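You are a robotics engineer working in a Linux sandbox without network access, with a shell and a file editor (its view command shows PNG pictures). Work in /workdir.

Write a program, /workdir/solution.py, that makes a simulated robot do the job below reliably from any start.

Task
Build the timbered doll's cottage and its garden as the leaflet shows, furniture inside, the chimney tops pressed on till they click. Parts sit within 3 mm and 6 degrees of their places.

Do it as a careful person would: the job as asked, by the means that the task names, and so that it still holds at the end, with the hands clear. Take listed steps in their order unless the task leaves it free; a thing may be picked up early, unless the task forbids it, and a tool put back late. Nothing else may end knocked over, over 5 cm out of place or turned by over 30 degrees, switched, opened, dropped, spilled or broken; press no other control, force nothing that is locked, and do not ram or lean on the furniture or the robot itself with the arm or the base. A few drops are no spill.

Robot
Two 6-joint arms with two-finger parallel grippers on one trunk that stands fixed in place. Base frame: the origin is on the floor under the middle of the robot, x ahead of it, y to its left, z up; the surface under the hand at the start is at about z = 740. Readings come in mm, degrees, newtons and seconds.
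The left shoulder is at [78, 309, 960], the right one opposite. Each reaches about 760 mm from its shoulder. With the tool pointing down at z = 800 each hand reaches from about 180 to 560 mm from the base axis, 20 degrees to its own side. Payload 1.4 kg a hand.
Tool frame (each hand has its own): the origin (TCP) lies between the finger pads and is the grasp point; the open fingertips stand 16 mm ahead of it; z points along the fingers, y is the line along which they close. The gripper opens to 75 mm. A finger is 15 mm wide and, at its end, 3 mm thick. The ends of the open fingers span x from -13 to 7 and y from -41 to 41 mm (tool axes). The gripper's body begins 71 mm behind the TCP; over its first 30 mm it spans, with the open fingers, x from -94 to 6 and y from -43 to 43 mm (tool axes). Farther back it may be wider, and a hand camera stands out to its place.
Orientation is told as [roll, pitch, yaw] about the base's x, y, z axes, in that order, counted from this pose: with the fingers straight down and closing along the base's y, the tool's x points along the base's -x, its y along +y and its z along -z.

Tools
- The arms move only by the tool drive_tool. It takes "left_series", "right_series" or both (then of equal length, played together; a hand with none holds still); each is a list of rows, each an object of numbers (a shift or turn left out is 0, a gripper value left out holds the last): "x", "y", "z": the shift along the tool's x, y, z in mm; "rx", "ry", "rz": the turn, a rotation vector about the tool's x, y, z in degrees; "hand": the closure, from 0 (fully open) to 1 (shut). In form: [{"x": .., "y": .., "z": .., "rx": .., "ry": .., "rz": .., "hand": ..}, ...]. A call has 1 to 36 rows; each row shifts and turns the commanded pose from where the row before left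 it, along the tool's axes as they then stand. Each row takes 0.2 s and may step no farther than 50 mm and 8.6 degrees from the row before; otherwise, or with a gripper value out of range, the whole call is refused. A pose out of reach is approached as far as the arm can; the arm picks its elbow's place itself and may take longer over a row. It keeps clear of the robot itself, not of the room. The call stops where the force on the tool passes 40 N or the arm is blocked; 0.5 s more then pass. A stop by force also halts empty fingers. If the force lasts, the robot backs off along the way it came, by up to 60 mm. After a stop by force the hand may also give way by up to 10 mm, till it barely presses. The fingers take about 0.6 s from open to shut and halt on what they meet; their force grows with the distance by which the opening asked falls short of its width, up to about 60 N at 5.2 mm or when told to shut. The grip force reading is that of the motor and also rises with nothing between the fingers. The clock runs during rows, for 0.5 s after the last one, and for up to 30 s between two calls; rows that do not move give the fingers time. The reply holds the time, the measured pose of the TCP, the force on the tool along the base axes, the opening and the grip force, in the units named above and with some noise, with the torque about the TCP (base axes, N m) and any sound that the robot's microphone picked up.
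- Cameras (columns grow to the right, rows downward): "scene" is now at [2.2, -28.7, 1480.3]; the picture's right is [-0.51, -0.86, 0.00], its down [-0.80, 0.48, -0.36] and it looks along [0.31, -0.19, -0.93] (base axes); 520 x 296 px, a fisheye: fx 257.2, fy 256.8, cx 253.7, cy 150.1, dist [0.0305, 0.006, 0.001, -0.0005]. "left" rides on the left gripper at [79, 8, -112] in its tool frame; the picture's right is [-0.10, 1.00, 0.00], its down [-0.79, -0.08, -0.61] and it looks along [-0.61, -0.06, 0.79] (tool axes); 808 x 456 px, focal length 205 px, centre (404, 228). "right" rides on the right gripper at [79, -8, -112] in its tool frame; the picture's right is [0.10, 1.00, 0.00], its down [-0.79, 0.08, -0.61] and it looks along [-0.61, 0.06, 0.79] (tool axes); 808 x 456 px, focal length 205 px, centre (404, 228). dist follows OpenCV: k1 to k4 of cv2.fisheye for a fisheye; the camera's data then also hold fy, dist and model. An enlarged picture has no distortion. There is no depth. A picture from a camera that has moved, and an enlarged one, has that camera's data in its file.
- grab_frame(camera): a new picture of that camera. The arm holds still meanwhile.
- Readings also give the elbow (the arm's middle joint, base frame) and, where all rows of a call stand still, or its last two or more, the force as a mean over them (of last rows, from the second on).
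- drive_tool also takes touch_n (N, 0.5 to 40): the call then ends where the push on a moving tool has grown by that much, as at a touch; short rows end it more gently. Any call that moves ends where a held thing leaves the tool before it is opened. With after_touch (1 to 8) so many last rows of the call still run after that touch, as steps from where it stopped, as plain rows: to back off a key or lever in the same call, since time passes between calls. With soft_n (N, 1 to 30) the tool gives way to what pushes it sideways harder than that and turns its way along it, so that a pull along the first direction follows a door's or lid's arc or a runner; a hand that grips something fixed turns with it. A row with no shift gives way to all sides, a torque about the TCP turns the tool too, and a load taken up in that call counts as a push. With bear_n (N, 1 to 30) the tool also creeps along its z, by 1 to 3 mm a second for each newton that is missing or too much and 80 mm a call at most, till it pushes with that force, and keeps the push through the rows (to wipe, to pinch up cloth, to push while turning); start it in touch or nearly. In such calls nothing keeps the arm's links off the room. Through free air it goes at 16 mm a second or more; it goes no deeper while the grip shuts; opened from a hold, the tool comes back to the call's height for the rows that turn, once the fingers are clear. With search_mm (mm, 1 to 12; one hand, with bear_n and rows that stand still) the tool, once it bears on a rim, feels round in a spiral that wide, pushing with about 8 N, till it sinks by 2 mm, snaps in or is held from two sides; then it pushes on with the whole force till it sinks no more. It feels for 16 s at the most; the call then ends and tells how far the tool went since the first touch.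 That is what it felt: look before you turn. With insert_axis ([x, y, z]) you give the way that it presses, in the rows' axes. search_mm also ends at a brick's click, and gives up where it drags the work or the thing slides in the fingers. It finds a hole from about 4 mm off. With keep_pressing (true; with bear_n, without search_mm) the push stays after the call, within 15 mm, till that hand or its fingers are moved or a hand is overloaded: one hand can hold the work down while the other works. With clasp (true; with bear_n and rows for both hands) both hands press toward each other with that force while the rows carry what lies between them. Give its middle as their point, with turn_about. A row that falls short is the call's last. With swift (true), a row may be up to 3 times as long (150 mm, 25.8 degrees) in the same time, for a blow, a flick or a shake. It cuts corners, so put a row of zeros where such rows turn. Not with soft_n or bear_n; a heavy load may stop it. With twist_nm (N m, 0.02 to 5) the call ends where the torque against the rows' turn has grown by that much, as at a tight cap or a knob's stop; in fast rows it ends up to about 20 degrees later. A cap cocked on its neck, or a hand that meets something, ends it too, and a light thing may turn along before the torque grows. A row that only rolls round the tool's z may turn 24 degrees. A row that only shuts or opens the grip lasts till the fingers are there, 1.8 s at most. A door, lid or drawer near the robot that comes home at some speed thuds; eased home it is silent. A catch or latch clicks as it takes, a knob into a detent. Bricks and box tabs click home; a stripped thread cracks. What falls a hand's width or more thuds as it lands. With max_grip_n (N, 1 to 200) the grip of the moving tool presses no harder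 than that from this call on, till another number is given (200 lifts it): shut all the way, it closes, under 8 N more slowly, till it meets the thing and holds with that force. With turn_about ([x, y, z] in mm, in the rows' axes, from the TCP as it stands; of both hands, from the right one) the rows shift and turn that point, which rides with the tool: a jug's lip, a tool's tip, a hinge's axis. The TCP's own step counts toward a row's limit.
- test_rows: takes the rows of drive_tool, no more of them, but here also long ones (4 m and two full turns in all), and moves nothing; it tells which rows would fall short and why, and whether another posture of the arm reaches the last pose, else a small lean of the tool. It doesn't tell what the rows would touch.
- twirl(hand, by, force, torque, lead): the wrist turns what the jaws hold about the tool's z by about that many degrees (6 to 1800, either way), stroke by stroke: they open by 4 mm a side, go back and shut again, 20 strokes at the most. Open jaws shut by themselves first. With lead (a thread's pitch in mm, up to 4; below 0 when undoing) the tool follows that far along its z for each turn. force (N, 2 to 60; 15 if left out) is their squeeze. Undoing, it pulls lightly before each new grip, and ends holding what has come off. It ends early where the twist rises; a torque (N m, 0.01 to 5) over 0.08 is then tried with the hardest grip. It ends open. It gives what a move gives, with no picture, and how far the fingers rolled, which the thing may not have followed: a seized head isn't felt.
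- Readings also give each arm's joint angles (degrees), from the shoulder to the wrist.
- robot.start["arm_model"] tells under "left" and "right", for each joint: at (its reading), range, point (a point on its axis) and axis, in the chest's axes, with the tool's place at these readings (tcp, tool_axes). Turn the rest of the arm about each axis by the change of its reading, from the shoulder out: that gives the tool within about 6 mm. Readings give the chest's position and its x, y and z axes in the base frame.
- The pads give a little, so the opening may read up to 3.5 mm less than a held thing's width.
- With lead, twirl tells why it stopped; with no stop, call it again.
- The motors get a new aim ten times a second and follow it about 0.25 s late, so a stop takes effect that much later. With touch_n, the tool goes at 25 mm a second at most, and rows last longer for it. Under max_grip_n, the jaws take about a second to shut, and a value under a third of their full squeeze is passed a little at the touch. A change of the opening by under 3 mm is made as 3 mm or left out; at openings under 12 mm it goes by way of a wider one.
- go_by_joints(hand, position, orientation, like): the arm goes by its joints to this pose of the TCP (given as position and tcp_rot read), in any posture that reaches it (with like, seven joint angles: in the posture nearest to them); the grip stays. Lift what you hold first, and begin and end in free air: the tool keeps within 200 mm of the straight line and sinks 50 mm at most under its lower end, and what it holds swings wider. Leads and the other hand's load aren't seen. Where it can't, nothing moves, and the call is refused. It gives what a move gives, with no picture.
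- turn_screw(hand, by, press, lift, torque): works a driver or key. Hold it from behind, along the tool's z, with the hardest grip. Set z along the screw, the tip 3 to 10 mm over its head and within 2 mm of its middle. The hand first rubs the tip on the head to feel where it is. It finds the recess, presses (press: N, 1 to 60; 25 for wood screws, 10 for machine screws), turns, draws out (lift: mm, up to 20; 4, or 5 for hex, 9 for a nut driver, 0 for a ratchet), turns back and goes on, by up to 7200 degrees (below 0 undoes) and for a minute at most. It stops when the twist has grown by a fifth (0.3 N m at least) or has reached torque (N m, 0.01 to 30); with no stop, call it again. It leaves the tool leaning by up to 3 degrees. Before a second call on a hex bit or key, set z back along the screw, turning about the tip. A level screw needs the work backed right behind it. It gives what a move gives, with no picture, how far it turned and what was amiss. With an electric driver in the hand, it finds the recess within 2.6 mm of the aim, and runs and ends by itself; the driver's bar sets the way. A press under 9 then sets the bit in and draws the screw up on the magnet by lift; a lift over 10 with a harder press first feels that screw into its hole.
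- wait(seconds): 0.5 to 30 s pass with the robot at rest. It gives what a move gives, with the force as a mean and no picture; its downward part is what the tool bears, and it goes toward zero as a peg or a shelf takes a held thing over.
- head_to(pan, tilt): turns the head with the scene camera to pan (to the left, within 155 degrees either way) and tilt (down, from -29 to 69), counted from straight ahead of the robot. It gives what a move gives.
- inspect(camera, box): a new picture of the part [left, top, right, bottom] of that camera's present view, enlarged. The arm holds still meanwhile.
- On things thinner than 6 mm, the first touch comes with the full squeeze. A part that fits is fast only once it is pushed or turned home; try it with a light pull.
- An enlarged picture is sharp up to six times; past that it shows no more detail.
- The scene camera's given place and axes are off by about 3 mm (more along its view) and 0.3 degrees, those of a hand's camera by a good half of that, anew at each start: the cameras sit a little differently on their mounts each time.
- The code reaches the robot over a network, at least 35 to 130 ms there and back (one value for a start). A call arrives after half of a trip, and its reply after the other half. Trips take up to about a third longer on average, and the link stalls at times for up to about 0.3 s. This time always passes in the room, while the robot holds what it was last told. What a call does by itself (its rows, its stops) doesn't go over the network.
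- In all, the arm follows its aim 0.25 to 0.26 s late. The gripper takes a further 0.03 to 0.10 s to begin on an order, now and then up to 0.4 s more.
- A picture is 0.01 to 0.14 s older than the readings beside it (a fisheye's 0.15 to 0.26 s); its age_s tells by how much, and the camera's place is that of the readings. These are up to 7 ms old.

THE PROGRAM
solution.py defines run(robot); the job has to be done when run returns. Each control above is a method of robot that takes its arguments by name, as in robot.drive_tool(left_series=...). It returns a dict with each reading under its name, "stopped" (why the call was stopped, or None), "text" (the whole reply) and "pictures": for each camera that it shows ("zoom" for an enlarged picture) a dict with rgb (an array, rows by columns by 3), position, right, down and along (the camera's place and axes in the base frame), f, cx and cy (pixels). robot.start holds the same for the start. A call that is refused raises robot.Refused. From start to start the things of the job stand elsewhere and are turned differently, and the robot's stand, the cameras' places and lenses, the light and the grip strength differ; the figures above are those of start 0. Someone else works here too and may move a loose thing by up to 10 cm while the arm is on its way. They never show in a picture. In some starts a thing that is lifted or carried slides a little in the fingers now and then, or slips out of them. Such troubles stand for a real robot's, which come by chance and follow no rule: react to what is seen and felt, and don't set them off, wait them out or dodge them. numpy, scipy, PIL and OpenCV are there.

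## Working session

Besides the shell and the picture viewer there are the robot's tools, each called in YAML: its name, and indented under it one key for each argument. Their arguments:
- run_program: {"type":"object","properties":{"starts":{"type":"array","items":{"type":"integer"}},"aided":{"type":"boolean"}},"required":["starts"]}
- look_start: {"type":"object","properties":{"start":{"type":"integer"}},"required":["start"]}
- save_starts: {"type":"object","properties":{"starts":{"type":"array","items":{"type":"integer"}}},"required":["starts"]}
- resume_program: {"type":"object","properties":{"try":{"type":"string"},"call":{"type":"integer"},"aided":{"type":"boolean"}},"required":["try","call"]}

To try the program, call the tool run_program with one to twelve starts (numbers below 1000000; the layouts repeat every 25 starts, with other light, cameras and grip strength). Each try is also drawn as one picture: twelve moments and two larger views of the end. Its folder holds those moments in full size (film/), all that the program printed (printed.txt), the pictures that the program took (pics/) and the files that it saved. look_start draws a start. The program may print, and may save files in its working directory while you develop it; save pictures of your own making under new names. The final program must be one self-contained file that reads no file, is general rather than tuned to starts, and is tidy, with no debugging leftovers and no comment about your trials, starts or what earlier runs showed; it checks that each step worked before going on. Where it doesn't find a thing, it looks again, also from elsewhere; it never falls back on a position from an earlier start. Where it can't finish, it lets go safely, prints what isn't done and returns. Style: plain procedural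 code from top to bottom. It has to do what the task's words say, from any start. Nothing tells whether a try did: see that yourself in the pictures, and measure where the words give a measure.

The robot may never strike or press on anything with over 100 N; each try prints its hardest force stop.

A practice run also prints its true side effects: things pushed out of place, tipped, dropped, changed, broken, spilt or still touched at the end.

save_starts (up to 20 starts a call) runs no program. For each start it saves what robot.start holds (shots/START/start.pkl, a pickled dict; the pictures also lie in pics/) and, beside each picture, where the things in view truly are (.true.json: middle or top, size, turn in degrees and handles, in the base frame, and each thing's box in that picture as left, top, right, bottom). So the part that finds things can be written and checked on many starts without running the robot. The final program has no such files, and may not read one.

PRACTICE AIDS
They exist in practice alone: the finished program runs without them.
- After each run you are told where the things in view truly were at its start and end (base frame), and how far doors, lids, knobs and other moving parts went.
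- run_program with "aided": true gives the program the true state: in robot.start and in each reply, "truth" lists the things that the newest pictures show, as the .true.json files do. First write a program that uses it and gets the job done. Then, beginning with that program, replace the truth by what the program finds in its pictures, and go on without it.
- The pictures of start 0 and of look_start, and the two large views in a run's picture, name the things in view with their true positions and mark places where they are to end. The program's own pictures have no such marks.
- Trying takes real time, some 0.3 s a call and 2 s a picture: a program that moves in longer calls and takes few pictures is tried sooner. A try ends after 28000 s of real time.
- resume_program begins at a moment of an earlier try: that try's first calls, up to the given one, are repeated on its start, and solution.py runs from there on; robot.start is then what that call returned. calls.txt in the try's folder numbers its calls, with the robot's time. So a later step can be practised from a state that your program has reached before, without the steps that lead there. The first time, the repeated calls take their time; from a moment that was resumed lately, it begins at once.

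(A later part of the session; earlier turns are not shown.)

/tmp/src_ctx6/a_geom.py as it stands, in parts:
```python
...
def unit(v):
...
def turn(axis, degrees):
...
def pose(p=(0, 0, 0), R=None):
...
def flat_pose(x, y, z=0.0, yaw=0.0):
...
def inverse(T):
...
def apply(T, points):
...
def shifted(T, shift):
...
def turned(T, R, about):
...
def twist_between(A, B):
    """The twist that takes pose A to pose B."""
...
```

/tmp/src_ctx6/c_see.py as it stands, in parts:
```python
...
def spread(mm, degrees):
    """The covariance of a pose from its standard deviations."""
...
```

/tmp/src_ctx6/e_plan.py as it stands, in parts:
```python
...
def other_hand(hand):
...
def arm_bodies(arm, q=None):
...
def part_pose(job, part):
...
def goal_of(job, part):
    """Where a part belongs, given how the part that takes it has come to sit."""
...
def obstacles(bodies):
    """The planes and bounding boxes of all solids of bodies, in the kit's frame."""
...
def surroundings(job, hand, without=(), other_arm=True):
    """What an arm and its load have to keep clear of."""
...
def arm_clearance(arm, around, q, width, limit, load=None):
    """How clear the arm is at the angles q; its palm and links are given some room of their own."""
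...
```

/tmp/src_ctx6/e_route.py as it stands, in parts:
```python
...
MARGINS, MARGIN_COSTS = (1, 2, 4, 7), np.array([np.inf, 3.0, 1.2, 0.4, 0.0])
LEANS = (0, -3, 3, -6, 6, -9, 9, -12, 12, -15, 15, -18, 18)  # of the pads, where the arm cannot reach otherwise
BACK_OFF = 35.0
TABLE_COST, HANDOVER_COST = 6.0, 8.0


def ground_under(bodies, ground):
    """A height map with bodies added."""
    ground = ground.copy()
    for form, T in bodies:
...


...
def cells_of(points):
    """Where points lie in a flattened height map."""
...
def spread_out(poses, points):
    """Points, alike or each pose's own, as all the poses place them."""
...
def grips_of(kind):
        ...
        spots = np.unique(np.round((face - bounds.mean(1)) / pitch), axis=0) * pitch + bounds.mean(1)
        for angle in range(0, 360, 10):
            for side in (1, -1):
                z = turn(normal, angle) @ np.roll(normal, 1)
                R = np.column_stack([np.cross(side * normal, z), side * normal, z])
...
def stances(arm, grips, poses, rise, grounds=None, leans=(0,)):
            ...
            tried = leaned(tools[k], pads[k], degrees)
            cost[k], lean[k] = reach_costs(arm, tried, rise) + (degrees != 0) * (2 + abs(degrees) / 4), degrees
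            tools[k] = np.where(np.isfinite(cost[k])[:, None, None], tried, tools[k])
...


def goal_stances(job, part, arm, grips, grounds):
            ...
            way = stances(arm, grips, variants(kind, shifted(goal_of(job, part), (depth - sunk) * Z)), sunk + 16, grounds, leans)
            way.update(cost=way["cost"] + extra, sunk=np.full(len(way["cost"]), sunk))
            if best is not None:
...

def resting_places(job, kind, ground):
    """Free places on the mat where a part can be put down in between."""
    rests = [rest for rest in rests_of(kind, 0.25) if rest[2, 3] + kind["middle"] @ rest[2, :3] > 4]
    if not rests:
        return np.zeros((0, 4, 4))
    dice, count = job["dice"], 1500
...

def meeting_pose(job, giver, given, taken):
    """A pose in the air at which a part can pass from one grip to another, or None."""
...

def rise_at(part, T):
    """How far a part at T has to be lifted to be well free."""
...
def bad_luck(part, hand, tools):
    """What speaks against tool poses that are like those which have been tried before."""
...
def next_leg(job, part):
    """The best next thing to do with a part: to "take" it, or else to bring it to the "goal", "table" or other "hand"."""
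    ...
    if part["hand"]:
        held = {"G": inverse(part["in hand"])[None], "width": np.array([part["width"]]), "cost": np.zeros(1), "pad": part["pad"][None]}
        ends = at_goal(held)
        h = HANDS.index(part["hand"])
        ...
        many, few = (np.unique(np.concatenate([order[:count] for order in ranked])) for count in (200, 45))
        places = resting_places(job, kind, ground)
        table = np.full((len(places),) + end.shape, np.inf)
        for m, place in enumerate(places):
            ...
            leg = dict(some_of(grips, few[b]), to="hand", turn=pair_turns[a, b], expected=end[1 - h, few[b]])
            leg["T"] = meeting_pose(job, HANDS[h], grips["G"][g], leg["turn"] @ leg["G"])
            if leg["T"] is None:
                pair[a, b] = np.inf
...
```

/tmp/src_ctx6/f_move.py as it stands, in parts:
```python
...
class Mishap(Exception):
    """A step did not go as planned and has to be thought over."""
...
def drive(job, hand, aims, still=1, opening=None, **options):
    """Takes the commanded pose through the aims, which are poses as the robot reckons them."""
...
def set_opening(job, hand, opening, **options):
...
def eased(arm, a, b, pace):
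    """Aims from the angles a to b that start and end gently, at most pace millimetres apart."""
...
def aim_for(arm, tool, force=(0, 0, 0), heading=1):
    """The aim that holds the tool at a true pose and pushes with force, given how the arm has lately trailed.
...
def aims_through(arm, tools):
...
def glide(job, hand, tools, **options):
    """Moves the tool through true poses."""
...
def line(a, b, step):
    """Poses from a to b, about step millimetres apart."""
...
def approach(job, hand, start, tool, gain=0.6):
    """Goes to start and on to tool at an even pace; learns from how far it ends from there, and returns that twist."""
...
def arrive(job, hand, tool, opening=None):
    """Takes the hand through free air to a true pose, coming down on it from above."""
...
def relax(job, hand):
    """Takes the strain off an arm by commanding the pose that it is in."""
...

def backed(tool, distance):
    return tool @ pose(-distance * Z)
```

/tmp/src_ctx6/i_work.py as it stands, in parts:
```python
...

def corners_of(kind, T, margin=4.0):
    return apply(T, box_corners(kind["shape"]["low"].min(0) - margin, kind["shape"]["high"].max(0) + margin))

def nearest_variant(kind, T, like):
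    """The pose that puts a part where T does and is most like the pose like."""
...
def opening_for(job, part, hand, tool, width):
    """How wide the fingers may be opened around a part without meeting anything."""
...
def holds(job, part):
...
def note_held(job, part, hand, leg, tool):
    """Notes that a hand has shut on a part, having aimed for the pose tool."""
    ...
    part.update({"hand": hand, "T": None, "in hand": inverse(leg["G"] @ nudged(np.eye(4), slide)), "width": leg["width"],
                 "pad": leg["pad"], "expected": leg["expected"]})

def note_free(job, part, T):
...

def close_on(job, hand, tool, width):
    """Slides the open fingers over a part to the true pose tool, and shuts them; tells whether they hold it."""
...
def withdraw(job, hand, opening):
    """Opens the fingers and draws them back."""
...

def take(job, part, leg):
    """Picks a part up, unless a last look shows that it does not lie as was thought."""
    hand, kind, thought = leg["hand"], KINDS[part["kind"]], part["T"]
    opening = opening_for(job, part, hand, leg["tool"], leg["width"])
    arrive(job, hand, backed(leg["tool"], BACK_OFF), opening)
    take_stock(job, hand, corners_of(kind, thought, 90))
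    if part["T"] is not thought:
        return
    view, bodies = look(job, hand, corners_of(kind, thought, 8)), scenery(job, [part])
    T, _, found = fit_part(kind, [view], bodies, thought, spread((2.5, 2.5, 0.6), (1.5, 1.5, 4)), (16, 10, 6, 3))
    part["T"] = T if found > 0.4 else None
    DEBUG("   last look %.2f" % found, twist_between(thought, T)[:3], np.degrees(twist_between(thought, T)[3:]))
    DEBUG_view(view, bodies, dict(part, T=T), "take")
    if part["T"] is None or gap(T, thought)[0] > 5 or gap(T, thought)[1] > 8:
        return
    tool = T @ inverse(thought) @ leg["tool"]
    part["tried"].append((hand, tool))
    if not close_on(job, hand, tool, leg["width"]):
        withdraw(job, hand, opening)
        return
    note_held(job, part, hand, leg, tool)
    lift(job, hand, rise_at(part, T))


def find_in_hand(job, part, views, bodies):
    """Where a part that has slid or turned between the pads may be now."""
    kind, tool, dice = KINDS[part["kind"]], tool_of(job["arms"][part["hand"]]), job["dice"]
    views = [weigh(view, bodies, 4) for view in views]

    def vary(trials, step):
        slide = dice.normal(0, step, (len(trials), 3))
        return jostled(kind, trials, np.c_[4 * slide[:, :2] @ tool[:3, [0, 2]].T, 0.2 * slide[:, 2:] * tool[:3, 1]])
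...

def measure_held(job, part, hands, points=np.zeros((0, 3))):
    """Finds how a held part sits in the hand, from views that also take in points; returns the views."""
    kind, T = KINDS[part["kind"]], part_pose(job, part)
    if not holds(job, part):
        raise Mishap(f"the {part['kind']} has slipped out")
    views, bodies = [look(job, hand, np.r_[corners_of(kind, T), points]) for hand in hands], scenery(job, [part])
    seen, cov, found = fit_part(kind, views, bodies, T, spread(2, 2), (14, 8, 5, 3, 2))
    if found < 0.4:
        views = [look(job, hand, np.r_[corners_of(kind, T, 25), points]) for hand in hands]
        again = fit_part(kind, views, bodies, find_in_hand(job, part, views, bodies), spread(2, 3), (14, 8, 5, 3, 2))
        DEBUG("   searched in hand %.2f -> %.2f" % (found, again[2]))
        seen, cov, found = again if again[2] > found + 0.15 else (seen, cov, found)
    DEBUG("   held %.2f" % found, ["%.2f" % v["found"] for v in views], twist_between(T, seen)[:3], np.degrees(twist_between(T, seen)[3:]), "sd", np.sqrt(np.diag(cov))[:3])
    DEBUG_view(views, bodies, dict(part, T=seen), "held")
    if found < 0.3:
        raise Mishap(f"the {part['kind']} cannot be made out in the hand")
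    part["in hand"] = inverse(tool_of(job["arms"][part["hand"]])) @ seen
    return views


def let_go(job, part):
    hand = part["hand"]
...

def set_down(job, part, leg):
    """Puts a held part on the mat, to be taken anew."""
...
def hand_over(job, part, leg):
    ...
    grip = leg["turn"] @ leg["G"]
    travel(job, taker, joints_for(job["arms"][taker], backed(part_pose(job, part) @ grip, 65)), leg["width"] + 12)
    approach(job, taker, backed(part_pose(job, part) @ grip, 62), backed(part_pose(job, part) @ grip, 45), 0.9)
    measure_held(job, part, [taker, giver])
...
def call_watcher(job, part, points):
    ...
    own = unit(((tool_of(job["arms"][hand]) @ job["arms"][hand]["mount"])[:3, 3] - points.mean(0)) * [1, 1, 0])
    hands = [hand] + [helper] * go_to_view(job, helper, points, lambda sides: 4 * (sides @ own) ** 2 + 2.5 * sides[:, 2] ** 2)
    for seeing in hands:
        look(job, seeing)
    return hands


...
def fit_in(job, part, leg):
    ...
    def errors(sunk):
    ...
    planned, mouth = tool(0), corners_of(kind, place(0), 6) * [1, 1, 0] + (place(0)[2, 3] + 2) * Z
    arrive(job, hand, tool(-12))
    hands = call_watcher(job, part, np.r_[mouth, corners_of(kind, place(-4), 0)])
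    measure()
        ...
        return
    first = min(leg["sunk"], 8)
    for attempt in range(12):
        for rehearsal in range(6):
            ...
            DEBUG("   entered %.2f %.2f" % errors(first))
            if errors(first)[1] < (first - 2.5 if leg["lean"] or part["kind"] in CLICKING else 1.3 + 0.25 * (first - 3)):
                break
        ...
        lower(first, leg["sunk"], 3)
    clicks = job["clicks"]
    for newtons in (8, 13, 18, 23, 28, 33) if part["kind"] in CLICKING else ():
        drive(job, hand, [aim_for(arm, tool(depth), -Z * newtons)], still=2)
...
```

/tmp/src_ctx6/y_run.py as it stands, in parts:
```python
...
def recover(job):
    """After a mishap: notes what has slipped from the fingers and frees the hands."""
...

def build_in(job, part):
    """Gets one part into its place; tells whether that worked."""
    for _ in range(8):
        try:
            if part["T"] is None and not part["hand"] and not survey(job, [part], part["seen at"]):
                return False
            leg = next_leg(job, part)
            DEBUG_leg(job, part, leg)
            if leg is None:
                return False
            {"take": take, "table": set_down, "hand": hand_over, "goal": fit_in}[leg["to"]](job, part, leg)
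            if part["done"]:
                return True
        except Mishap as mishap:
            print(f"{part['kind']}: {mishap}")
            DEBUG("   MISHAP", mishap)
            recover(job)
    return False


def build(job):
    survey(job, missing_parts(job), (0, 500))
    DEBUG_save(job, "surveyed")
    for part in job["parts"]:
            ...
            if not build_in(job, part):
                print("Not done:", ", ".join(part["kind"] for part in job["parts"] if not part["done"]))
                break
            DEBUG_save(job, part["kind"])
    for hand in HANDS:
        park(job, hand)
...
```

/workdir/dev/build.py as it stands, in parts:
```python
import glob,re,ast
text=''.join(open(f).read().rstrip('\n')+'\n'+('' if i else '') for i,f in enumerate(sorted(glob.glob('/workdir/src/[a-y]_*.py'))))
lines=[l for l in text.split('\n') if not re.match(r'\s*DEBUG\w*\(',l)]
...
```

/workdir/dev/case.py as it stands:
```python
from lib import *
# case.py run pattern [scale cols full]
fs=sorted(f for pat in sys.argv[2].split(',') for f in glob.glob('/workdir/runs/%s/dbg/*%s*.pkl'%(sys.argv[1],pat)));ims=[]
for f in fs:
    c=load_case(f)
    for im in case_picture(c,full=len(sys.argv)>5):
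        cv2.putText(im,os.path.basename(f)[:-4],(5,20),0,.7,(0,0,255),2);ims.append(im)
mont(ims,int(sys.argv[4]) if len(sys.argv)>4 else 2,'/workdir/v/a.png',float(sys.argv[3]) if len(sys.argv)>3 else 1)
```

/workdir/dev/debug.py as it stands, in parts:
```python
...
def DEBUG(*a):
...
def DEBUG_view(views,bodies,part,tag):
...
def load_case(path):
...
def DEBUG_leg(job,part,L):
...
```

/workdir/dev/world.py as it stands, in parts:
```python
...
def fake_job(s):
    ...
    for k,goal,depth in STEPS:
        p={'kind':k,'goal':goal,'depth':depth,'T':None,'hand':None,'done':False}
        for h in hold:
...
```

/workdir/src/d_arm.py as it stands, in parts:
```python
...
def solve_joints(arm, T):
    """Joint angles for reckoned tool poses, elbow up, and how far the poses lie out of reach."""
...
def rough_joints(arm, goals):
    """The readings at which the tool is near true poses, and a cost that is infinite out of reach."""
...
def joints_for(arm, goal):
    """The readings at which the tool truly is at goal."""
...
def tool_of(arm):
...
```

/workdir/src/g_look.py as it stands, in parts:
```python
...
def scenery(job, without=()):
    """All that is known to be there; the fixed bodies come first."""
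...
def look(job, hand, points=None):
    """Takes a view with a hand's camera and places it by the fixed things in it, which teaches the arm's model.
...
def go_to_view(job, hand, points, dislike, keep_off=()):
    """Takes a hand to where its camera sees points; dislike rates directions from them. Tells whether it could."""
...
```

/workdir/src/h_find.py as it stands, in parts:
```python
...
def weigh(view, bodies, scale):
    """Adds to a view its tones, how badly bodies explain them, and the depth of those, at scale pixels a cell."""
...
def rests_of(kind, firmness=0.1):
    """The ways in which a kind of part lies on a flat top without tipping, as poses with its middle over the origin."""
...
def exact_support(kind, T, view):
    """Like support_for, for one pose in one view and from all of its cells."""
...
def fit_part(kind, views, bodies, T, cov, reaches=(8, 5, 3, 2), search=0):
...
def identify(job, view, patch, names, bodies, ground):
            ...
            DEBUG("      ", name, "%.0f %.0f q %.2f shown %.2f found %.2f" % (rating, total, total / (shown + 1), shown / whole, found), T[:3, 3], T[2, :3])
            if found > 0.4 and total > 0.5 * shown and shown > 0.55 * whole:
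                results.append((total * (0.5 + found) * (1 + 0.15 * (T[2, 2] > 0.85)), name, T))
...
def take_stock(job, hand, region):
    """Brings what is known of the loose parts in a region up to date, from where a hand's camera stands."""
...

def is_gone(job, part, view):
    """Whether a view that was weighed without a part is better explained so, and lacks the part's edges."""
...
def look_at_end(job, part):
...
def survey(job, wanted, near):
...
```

```bash
cd /workdir; cat > dev/t.py <<'E'
from lib import *
from collections import defaultdict
R=defaultdict(list)
for f in sorted(glob.glob('/workdir/runs/033_start*/dbg/*_take.pkl')+glob.glob('/workdir/runs/033_start*/dbg/*_placed.pkl')):
    c=load_case(f);K=KINDS[c['kind']];T=c['T'];t=s=0
    for v in c['views']:
        a,b=exact_support(K,T,weigh(v,c['bodies'],4));t+=a;s+=b
    found=fit_part(K,c['views'],c['bodies'],T,spread(.3,.3),(3,2))[2]
    R[c['kind'],c['tag']].append('%.2f/%.2f'%(found,t/(s+1)))
for k in sorted(R): print(k,' '.join(R[k]))
E
python3 dev/t.py; python3 dev/case.py '033_start0' 0175_fire,0126_stair 1 2
```

```text
('chimney', 'placed') 0.75/1.67
('chimney', 'take') 0.85/1.37
('cot', 'placed') 0.50/1.59
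('cot', 'take') 0.70/1.82
('door', 'placed') 0.81/1.19 0.86/0.76
('door', 'take') 0.64/0.56 0.62/0.62
('fireplace', 'placed') 0.46/0.93 0.54/0.68 0.55/0.90 0.56/0.83
('fireplace', 'take') 0.74/1.23 0.56/1.30 0.53/1.21 0.54/1.38 0.48/1.19 0.69/1.55
('gable', 'placed') 0.87/0.74 0.75/0.40
('gable', 'take') 0.71/0.27 0.65/0.55
('loft', 'placed') 0.85/1.26
('loft', 'take') 0.03/-0.34 0.85/1.37
('long wall', 'placed') 0.22/-1.43 0.95/1.43 0.77/1.10
('long wall', 'take') 0.77/0.51 0.33/-1.32 0.60/0.80 0.45/0.72
('roof', 'placed') 0.72/1.81
('roof', 'take') 0.63/1.98
('side wall', 'placed') 0.90/1.00 0.78/0.77 0.72/0.99 0.77/0.56
('side wall', 'take') 0.61/0.38 0.58/0.62 0.54/0.58 0.58/0.63
('stair', 'placed') 0.89/0.99 0.82/0.25 0.57/0.45 0.70/0.41
('stair', 'take') 0.67/1.67 0.98/1.81 0.94/1.59 0.41/2.02 0.82/1.01
('window', 'placed') 0.81/0.74 0.82/0.94 0.83/1.06 0.78/1.11
('window', 'take') 0.49/0.09 0.66/0.37 0.56/0.59 0.59/0.57
```

View /workdir/v/a.png

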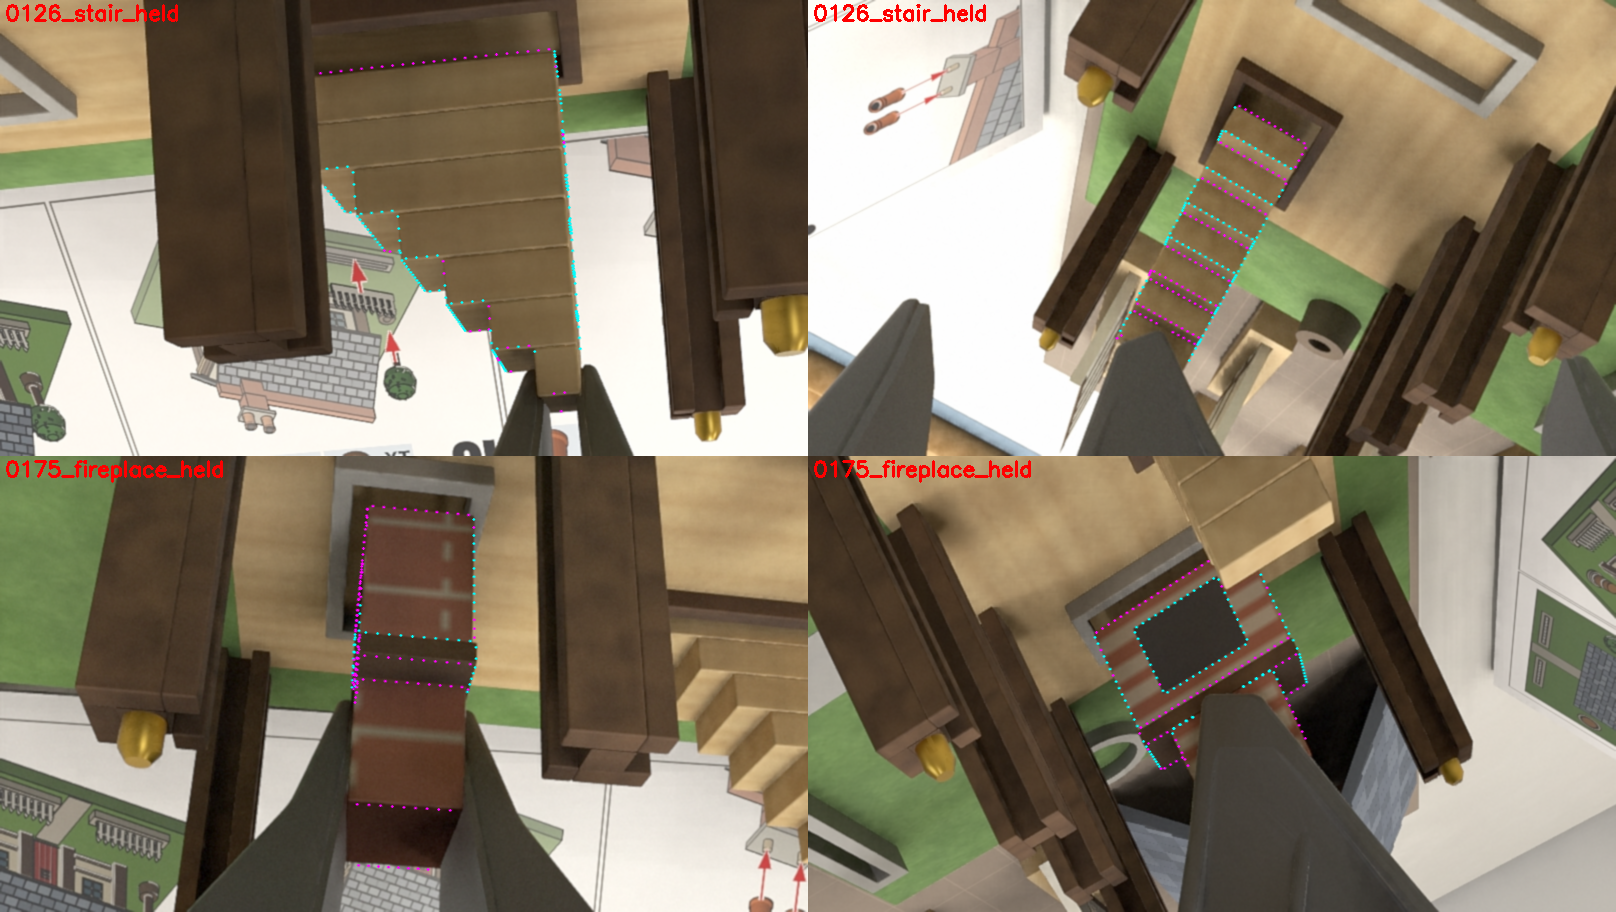

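```bash
cd /workdir; cat > dev/ed.py <<'E'
def sub(f,a,b):
    f='/workdir/src/'+f;s=open(f).read();assert s.count(a)==1,(f,s.count(a),a);open(f,'w').write(s.replace(a,b))
def fn(f,name,new):
    """replace a whole top-level function (new may hold several, or be empty)"""
    import re
    f='/workdir/src/'+f;s=open(f).read();a=s.index('\ndef %s('%name)+1;m=re.search(r'\n\n\n(?=\S)',s[a:]);b=a+m.end() if m else len(s)
    new=new.strip('\n');open(f,'w').write(s[:a]+(new+('\n\n\n' if m else '\n') if new else '')+s[b:])
E
cat > dev/t.py <<'E'
from ed import *
f='h_find.py'
sub(f,'shown > 0.55 * whole','shown > 0.5 * whole')
sub(f,'''def is_gone(job''','''def is_there(kind, T, views, bodies, found):
    """Whether a fit is to be believed: most of its edges were found, or a fair share of them and its colours."""
    return found > 0.6 or found > 0.3 and sum(exact_support(kind, T, weigh(view, bodies, 6))[0] for view in views) > 0


def is_gone(job''')
f='e_route.py'
sub(f,'LEANS = (0, -3, 3, -6, 6, -9, 9, -12, 12, -15, 15, -18, 18)','LEANS = (0, -3, 3, -6, 6, -9, 9, -12, 12, -15, 15, -18, 18)')
sub(f,'for angle in range(0, 360, 10):\n            for side in (1, -1):\n                z =','for angle in range(0, 360, 10) if kind["turns"] or axis < 2 else (0,):\n            for side in (1, -1):\n                z =')
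sub(f,'(degrees != 0) * (2 + abs(degrees) / 4)','(degrees != 0) * (2 + (degrees / 8) ** 2)')
sub(f,'''            way.update(cost=way["cost"] + extra, sunk''','''            way.update(cost=way["cost"] + extra + bad_luck(part, arm["hand"], way["tool"]), sunk''')
fn(f,'resting_places','''
def resting_places(job, kind, ground, rests):
    """Free places on the mat or beside it where a part can be put down in one of the rests."""
    dice, count = job["dice"], 2500
    middle = (job["arms"]["left"]["kit"] @ [380, 0, 0, 1])[:2]
    spots = dice.uniform((MAT_BOX[0], -520), (MAT_BOX[1], 520), (count, 2))
    on_mat = ground.ravel()[cells_of(spots)] > TABLE_Z / 2
    poses = np.array([flat_pose(*spot, TABLE_Z * (not high), dice.uniform(0, 360)) @ rests[dice.integers(len(rests))]
                      for spot, high in zip(spots, on_mat)])
    cells = cells_of(spread_out(poses, kind["skin"][::1 + len(kind["skin"]) // 300]))
    room = np.where(on_mat, *(cv2.distanceTransform(np.uint8(np.abs(ground - level) < 0.5), cv2.DIST_L2, 3).ravel()[cells].min(1)
                              for level in (0, TABLE_Z)))
    order = np.argsort(np.linalg.norm(spots - middle, axis=1) / 12 - np.minimum(room, 30) + dice.uniform(0, 12, count))
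    return poses[order[room[order] > 6][:70]]
''')
sub(f,'''        places = resting_places(job, kind, ground)
''','''        rests = [rest for rest in rests_of(kind, 0.25) if rest[2, 3] + kind["middle"] @ rest[2, :3] > 4]
        places = resting_places(job, kind, ground, rests) if rests else []
''')
fn(f,'meeting_pose','''
def meeting_pose(job, giver, given, taken, width):
    """A pose in the air at which a part can pass from one grip to another that is so wide, or None."""
    arms = job["arms"][giver], job["arms"][other_hand(giver)]
    poses = np.tile(np.eye(4), (4000, 1, 1))
    poses[:, :3, :3] = Rotation.from_quat(job["dice"].normal(size=(len(poses), 4))).as_matrix()
    poses[:, :3, 3] = apply(arms[0]["kit"], job["dice"].uniform((330, -120, 930), (480, 120, 1050), (len(poses), 3)))
    cost = sum(rough_joints(arm, poses @ backed(G, back))[1] / 2 + (poses @ G)[:, 2, 2] / 2
               for arm, G in zip(arms, (given, taken)) for back in (0, STAND_OFF))
    arounds = [surroundings(job, arm["hand"], other_arm=False) for arm in arms]
    for k in np.argsort(cost)[:25]:
        if np.isfinite(cost[k]):
            q = [joints_for(arm, poses[k] @ G) for arm, G in zip(arms, (given, taken))]
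            giving, waiting = arm_bodies(arms[0], q[0]), joints_for(arms[1], poses[k] @ backed(taken, STAND_OFF))
            if (all(arm_clearance(arm, around, angles, 30, 30) >= 25 for arm, around, angles in zip(arms, arounds, q))
                    and arm_clearance(arms[1], obstacles(giving[3:]), q[1], 30, 20) >= 15
                    and arm_clearance(arms[1], arounds[1], waiting, width + 12, 20) >= 15
                    and arm_clearance(arms[1], obstacles(giving), waiting, width + 12, 20) >= 8):
                return poses[k]
    return None
''')
sub(f,'leg["turn"] @ leg["G"])\n','leg["turn"] @ leg["G"], leg["width"])\n')
sub(f,'BACK_OFF = 35.0\n','BACK_OFF, STAND_OFF = 35.0, 65.0  # how far a hand waits from a part that lies, and from one in the other hand\n')
sub(f,'def ground_under(','def backed(tool, distance):\n    return tool @ pose(-distance * Z)\n\n\ndef ground_under(')
fn('f_move.py','backed','')
sub(f,'''        held = {"G": inverse(part["in hand"])[None], "width": np.array([part["width"]]), "cost": np.zeros(1), "pad": part["pad"][None]}
''','''        held = held_grip(part)
''')
sub(f,'def rise_at(','''def held_grip(part):
    return {"G": inverse(part["in hand"])[None], "width": np.array([part["width"]]), "cost": np.zeros(1), "pad": part["pad"][None]}


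def rise_at(''')
f='i_work.py'
fn(f,'close_on','''
def close_on(job, hand, tool, width, newtons=FIRM):
    """Slides the open fingers over a part to the true pose tool, and shuts them; tells whether they hold it."""
    arm = job["arms"][hand]
    approach(job, hand, backed(tool, BACK_OFF + 6), backed(tool, 20))
    for tolerance in (1.2, 1.5, 1.8, 4):
        error = approach(job, hand, backed(tool, 16), tool)
        DEBUG("   close_on", error[:3], np.degrees(error[3:]))
        if "out of reach" in job["reply"]["text"] and np.linalg.norm(error[:3]) > 3:
            break
        if np.linalg.norm(error[:3]) < tolerance:
            set_opening(job, hand, 0, max_grip_n=newtons)
            DEBUG("   grip", arm["width"], width, job["reply"][hand + "_grasp_force"])
            return max(width - 4.5, 0.6) < arm["width"] < width + (2 if newtons == FIRM else 6)
    return False
''')
fn(f,'lift','''
def lift(job, hand, rise, **options):
    """Raises the tool straight up, and then further from the shoulder."""
    arm, tool = job["arms"][hand], tool_of(job["arms"][hand])
    aims = aims_through(arm, line(tool, shifted(tool, rise * Z), 7)) if rise else [arm["aim"]]
    q = solve_joints(arm, aims[-1])[0]
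    drive(job, hand, aims + eased(arm, q, q - [0, 3.5, 0, 0, 0, 0], 30), still=0, **options)
''')
fn(f,'take','''
def take(job, part, leg):
    """Picks a part up, unless a last look shows that it does not lie as was thought."""
    hand, kind, thought = leg["hand"], KINDS[part["kind"]], part["T"]
    opening = opening_for(job, part, hand, leg["tool"], leg["width"] + abs(leg["lean"]) / 3)
    part["tried"].append((hand, leg["tool"]))
    arrive(job, hand, backed(leg["tool"], BACK_OFF), opening)
    take_stock(job, hand, corners_of(kind, thought, 90))
    if part["T"] is not thought:
        return
    view, bodies = look(job, hand, corners_of(kind, thought, 8)), scenery(job, [part])
    T, _, found = fit_part(kind, [view], bodies, thought, spread((2.5, 2.5, 0.6), (1.5, 1.5, 4)), (16, 10, 6, 3))
    DEBUG("   last look %.2f" % found, twist_between(thought, T)[:3], np.degrees(twist_between(thought, T)[3:]))
    DEBUG_view(view, bodies, dict(part, T=T), "take")
    part["T"] = T if is_there(kind, T, [view], bodies, found) else None
    if part["T"] is None:
        take_stock(job, hand, corners_of(kind, thought, 120))
        return
    if gap(T, thought)[0] > 5 or gap(T, thought)[1] > 8:
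        return
    # Leaning pads would wrench a part that stands in a slot, so they hold it lightly till it is out.
    tool = T @ inverse(thought) @ leg["tool"]
    if not close_on(job, hand, tool, leg["width"], LIGHT if leg["lean"] else FIRM):
        withdraw(job, hand, opening)
        return
    note_held(job, part, hand, leg, tool)
    lift(job, hand, rise_at(part, T))
    if leg["lean"]:
        set_opening(job, hand, 0, max_grip_n=FIRM)
        DEBUG("   tightened", job["arms"][hand]["width"], job["reply"][hand + "_grasp_force"])
''')
fn(f,'measure_held','''
def measure_held(job, part, hands, points=np.zeros((0, 3))):
    """Finds how a held part sits in the hand, from views that also take in points; returns the views."""
    kind, T = KINDS[part["kind"]], part_pose(job, part)
    if not holds(job, part):
        raise Mishap(f"the {part['kind']} has slipped out")
    views, bodies = [look(job, hand, np.r_[corners_of(kind, T), points]) for hand in hands], scenery(job, [part])
    seen, cov, found = fit_part(kind, views, bodies, T, spread(2, 2), (14, 8, 5, 3, 2))
    if found < 0.8 * part["likeness"] or not is_there(kind, seen, views, bodies, found):
        wider = [look(job, hand, np.r_[corners_of(kind, T, 25), points]) for hand in hands]
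        guess = fit_part(kind, wider, bodies, find_in_hand(job, part, wider, bodies), spread(2, 3), (14, 8, 5, 3))[0]
        again = fit_part(kind, views, bodies, guess, spread(2, 2), (8, 5, 3, 2))
        DEBUG("   searched in hand %.2f -> %.2f" % (found, again[2]), gap(seen, again[0]))
        seen, cov, found = again if again[2] > found + 0.03 else (seen, cov, found)
    DEBUG("   held %.2f" % found, ["%.2f" % v["found"] for v in views], twist_between(T, seen)[:3], np.degrees(twist_between(T, seen)[3:]), "sd", np.sqrt(np.diag(cov))[:3])
    DEBUG_view(views, bodies, dict(part, T=seen), "held")
    if found < 0.25:
        raise Mishap(f"the {part['kind']} cannot be made out in the hand")
    part.update({"in hand": inverse(tool_of(job["arms"][part["hand"]])) @ seen, "likeness": found})
    return views
''')
sub(f,'"pad": leg["pad"], "expected": leg["expected"]})','"pad": leg["pad"], "expected": leg["expected"], "likeness": 0.7})')
sub(f,'''backed(part_pose(job, part) @ grip, 65))''','''backed(part_pose(job, part) @ grip, STAND_OFF))''')
sub(f,'''backed(part_pose(job, part) @ grip, 62), ''','''backed(part_pose(job, part) @ grip, STAND_OFF - 3), ''')
sub(f,'''    hands = [hand] + [helper] * go_to_view(job, helper, points, lambda sides: 4 * (sides @ own) ** 2 + 2.5 * sides[:, 2] ** 2)
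    for seeing in hands:
        look(job, seeing)
    return hands
''','''    return [hand] + [helper] * go_to_view(job, helper, points, lambda sides: 4 * (sides @ own) ** 2 + 2.5 * sides[:, 2] ** 2)
''')
sub(f,'''def set_down(job''','''def stand_up(job, part, lean):
    """Loosens the grip on a panel that leans in the mouths of its grooves, and nudges it upright so that it slides down."""
    hand, T = part["hand"], part_pose(job, part)
    tool, pad = tool_of(job["arms"][hand]), apply(T, part["pad"])
    relax(job, hand)
    note_free(job, part, T)
    set_opening(job, hand, part["width"] + 9)
    wrist, way = apply(tool, WRIST), -unit(T[:3, 2] * [1, 1, 0])
    angle = np.degrees((part["pad"][2] * np.sin(np.radians(abs(lean))) + 4.5) / np.linalg.norm(np.cross(pad - wrist, way)))
    glide(job, hand, line(tool, turned(tool, turn(np.cross(pad - wrist, way), angle), wrist), 1.5), still=4)
    withdraw(job, hand, part["width"] + 13)


def set_down(job''')
sub(f,'''    arrive(job, hand, tool(-12))
''','''    part["tried"].append((hand, planned))
    arrive(job, hand, tool(-12))
''')
sub(f,'''    first = min(leg["sunk"], 8)
''','''    first, clicks = min(leg["sunk"], 8), job["clicks"]
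''')
sub(f,'''leg["lean"] or part["kind"] in CLICKING else''','''leg["lean"] or part["kind"] == "pot" else''')
s=open('/workdir/src/'+f).read();a=s.index('''    clicks = job["clicks"]
    for newtons''');s=s[:a]+'''    for newtons in (8, 13, 18, 23, 28, 33) if part["kind"] == "pot" else ():
        if job["clicks"] > clicks:
            break
        drive(job, hand, [aim_for(arm, tool(depth), -Z * newtons)], still=2)
        DEBUG("   pushed", newtons, "errors %.2f %.2f" % errors(depth), arm["force"], job["clicks"])
    if leg["lean"]:
        stand_up(job, part, leg["lean"])
    else:
        let_go(job, part)
    check_placed(job, part, hands)
    lift(job, hand, 0)


def check_placed(job, part, hands):
    """Measures how a part that was let go sits, and marks it done if that is well."""
    kind, bodies, left_at = KINDS[part["kind"]], scenery(job, [part]), part["T"]
    part["T"] = goal = nearest_variant(kind, goal_of(job, part), left_at)
    views = [look(job, hand, np.r_[corners_of(kind, goal, 8), corners_of(kind, left_at, 8)]) for hand in hands]
    T, _, found = fit_part(kind, views, bodies, goal, spread(2, 2), (14, 8, 5, 3, 2))
    if found < 0.6:
        fits = [fit_part(kind, views, bodies, guess, spread(2, 2), (14, 8, 5, 3, 2)) for guess in line(goal, left_at, 6)]
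        T, _, found = max(fits + [(T, None, found + 0.05)], key=lambda result: result[2])
    off, angle = gap(T, nearest_variant(kind, goal, T))
    DEBUG("   placed %.2f off %.2f angle %.2f" % (found, off, angle), T[:3, 3] - part["goal"][:3, 3])
    DEBUG_view(views, bodies, dict(part, T=T), "placed")
    part["T"] = T if is_there(kind, T, views, bodies, found) else None
    part["done"] = part["T"] is not None and off < 2 and angle < 3.5
'''
s=s.replace('''
def corners_of(''','''
FIRM, LIGHT = 200, 8  # limits of the grip's force


def corners_of(''',1)
open('/workdir/src/'+f,'w').write(s)
f='y_run.py'
fn(f,'build_in','''
def build_in(job, part):
    """Gets one part into its place; tells whether that worked."""
    for _ in range(14):
        try:
            if part["T"] is None and not part["hand"] and not survey(job, [part], part["seen at"]):
                return False
            if part["kind"] == "pot" and not part["end seen"]:
                look_at_end(job, part)
                continue
            leg = next_leg(job, part)
            DEBUG_leg(job, part, leg)
            if leg is None:
                return False
            {"take": take, "table": set_down, "hand": hand_over, "goal": fit_in}[leg["to"]](job, part, leg)
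            if part["done"]:
                return True
        except Mishap as mishap:
            print(f"{part['kind']}: {mishap}")
            DEBUG("   MISHAP", mishap)
            recover(job)
    return False
''')
sub(f,'''                print("Not done:", ", ".join(part["kind"] for part in job["parts"] if not part["done"]))
                break
''','''                print("Not done:", ", ".join(part["kind"] for part in job["parts"] if not part["done"]))
                if part["hand"] or part["kind"] not in ("pot", "barrel", "tree", "fence"):
                    break
''')
E
python3 dev/t.py; sed -i "s/'done':False}/'done':False,'tried':[]}/" dev/world.py; tail -5 src/f_move.py; python3 dev/f7.py 0 12 13 5 1 | cut -c1-140 | grep -v "window\|door\|side wall\|gable\|fence"
```

```text
    """Takes the strain off an arm by commanding the pose that it is in."""
    arm = job["arms"][hand]
    drive(job, hand, [chain(arm, arm["q"])[0]], still=0)


start 0 [594.35 -80.   749.  ]
  stair       left w18.0 tilt 10 lean   0 -> table tilt 10 lean   0 total 12.9 (0.4 -inf) 1.2s [-190.  406.]
  fireplace   left w16.0 tilt  0 lean   0 -> table tilt  0 lean   0 total 7.4 (0.4 -inf) 1.2s [-80. 384.]
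  long wall   left w 4.0 tilt 25 lean -15 -> hand                   total 27.3 (1.0 -inf) 1.2s [ 34. 232.]
  loft       right w 5.0 tilt 30 lean   0 -> goal  tilt 30 lean   0 total 1.5 (0.7 0.4) 1.9s [-202.  235.]
  cot        right w20.0 tilt 10 lean   0 -> table tilt 10 lean   0 total 14.8 (1.6 -inf) 0.8s [-263. -331.]
  roof       right w10.0 tilt 30 lean   0 -> goal  tilt 30 lean   0 total 8.9 (8.2 0.4) 1.7s [   6. -250.]
  chimney    right w34.0 tilt 30 lean   0 -> goal  tilt 30 lean   0 total 2.1 (1.1 0.6) 0.8s [-204. -359.]
  pot        right w12.0 tilt 31 lean   0 -> goal  tilt 60 lean   0 total 10.5 (5.1 2.0) 0.2s [  12. -410.]
  pot         left w12.0 tilt 12 lean   0 -> goal  tilt 80 lean   0 total 6.9 (2.8 3.6) 0.2s [-113.  350.]
  barrel     right w21.2 tilt 30 lean   0 -> goal  tilt 30 lean   0 total 3.2 (2.1 0.7) 0.4s [-162. -308.]
  tree        left w32.2 tilt  8 lean   0 -> goal  tilt 70 lean   0 total 5.5 (3.5 1.9) 0.3s [-277.  142.]
start 12 [594.35  20.   749.  ]
  stair       left w 6.0 tilt 50 lean   0 -> goal  tilt 50 lean   0 total 7.7 (4.6 0.9) 0.1s [101. 286.]
  fireplace   left w16.0 tilt 40 lean   0 -> goal  tilt 40 lean   0 total 2.1 (0.6 0.9) 0.2s [-101.  320.]
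  long wall   left w 4.0 tilt 15 lean -15 -> hand                   total 25.0 (0.5 -inf) 0.3s [ 34. 232.]
  loft        left w 5.0 tilt 40 lean   0 -> goal  tilt 40 lean   0 total 1.8 (0.6 0.6) 0.1s [-202.  235.]
  cot        right w 2.4 tilt 50 lean   0 -> goal  tilt 50 lean   0 total 8.7 (6.6 1.1) 0.2s [-181. -263.]
  roof       right w 8.0 tilt 70 lean   0 -> goal  tilt 70 lean   0 total 7.0 (2.6 2.5) 0.1s [   4. -359.]
  chimney    right w34.0 tilt 50 lean   0 -> goal  tilt 50 lean   0 total 3.1 (1.2 0.9) 0.2s [-148. -403.]
  pot         left w12.0 tilt 13 lean   0 -> goal  tilt 80 lean   0 total 6.8 (3.4 2.8) 0.2s [-197.  395.]
  pot        right w12.0 tilt 12 lean   0 -> goal  tilt 80 lean   0 total 6.9 (2.8 3.6) 0.2s [-220. -132.]
  barrel     right w21.2 tilt 30 lean   0 -> goal  tilt 30 lean   0 total 3.3 (2.1 0.8) 0.5s [-236. -213.]
  tree        left w 7.0 tilt 16 lean   0 -> table tilt 15 lean   0 total 14.8 (2.1 -inf) 1.0s [  3. 411.]
start 13 [494.35 -30.   749.  ]
  stair       left w18.0 tilt 30 lean   0 -> goal  tilt 30 lean   0 total 1.4 (0.7 0.3) 0.1s [-108.  410.]
  fireplace  right w16.0 tilt 10 lean   0 -> goal  tilt 10 lean   0 total 0.4 (0.3 0.0) 0.3s [-232.  125.]
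  long wall   left w 4.0 tilt 40 lean   0 -> goal  tilt 40 lean   0 total 3.7 (2.3 0.9) 0.2s [ 34. 232.]
  loft        left w40.0 tilt 30 lean   0 -> goal  tilt 30 lean   0 total 1.4 (0.7 0.4) 0.1s [-220.  341.]
  cot        right w 2.4 tilt 20 lean   0 -> goal  tilt 20 lean   0 total 5.8 (5.2 0.4) 0.2s [-155. -287.]
  roof       right w 8.0 tilt 30 lean   0 -> goal  tilt 30 lean   0 total 1.5 (0.8 0.3) 0.1s [ -28. -368.]
  chimney    right w34.0 tilt 20 lean   0 -> goal  tilt 20 lean   0 total 1.3 (1.0 0.2) 0.2s [-161. -183.]
  pot        right w12.0 tilt 12 lean   0 -> goal  tilt 80 lean   0 total 6.7 (3.4 2.8) 0.3s [-185. -365.]
  pot        right w12.0 tilt 21 lean   0 -> goal  tilt 70 lean   0 total 9.0 (4.3 3.3) 0.2s [  52. -184.]
  barrel     right w21.2 tilt 10 lean   0 -> goal  tilt 10 lean   0 total 2.7 (2.2 0.4) 0.4s [-244.  -54.]
  tree        left w32.2 tilt 46 lean   0 -> goal  tilt 30 lean   0 total 4.8 (3.6 0.3) 0.2s [ 28. 426.]
start 5 [444.35 -80.   749.  ]
  stair       left w18.0 tilt 20 lean   0 -> goal  tilt 20 lean   0 total 1.0 (0.7 0.2) 0.2s [ 19. 356.]
  fireplace   left w24.0 tilt 30 lean   0 -> goal  tilt 30 lean   0 total 1.4 (0.6 0.5) 0.2s [-19. 272.]
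  long wall   left w 4.0 tilt 40 lean   0 -> goal  tilt 40 lean   0 total 2.5 (1.3 0.6) 0.2s [ 34. 232.]
  loft       right w 5.0 tilt 30 lean   0 -> goal  tilt 30 lean   0 total 2.3 (0.9 0.3) 0.2s [-211.  190.]
  cot        right w20.0 tilt  0 lean   0 -> goal  tilt  0 lean   0 total 2.5 (1.8 0.7) 0.2s [ -57. -367.]
  roof       right w 8.0 tilt 10 lean   0 -> goal  tilt 10 lean   0 total 0.8 (0.7 0.1) 0.1s [   6. -250.]
  chimney    right w22.0 tilt 20 lean   0 -> goal  tilt 20 lean   0 total 1.0 (0.6 0.3) 0.2s [-173. -336.]
  pot        right w12.0 tilt 12 lean   0 -> goal  tilt 80 lean   0 total 6.7 (3.4 2.8) 0.2s [-183. -399.]
  pot        right w12.0 tilt 21 lean   0 -> goal  tilt 70 lean   0 total 8.2 (4.3 2.5) 0.2s [-143. -393.]
  barrel     right w21.2 tilt 50 lean   0 -> goal  tilt 50 lean   0 total 6.9 (4.6 0.9) 0.3s [-131.  417.]
  tree        left w32.2 tilt 27 lean   0 -> goal  tilt 50 lean   0 total 4.8 (3.5 0.9) 0.2s [-231.  322.]
start 1 [544.35  70.   749.  ]
  stair       left w18.0 tilt 10 lean   0 -> goal  tilt 10 lean   0 total 3.3 (1.1 2.1) 0.1s [-125.  367.]
  fireplace   left w16.0 tilt 30 lean   0 -> goal  tilt 30 lean   0 total 1.0 (0.4 0.3) 0.2s [ -4. 371.]
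  long wall   left w 4.0 tilt 21 lean   6 -> goal  tilt 22 lean  -9 total 9.5 (0.8 5.8) 0.3s [ 34. 232.]
  loft        left w 5.0 tilt 20 lean   0 -> goal  tilt 20 lean   0 total 0.9 (0.6 0.2) 0.1s [-202.  235.]
  cot        right w20.0 tilt 10 lean   0 -> table tilt 10 lean   0 total 12.9 (1.6 -inf) 0.3s [-252. -371.]
  roof       right w 8.0 tilt 60 lean   0 -> goal  tilt 60 lean   0 total 3.8 (1.0 1.4) 0.1s [  -6. -386.]
  chimney    right w34.0 tilt 40 lean   0 -> goal  tilt 40 lean   0 total 2.2 (0.9 0.7) 0.2s [-173. -154.]
  pot         left w12.0 tilt 13 lean   0 -> goal  tilt 80 lean   0 total 7.3 (3.4 2.8) 0.2s [-113.  400.]
  pot        NONE [  31.17 -172.71    5.93] 0.5s
  barrel     right w21.2 tilt 10 lean   0 -> goal  tilt 10 lean   0 total 2.8 (2.2 0.5) 0.4s [-125. -322.]
  tree       right w 7.0 tilt  7 lean   0 -> table tilt  7 lean   0 total 14.4 (2.7 -inf) 0.8s [-228. -282.]
```

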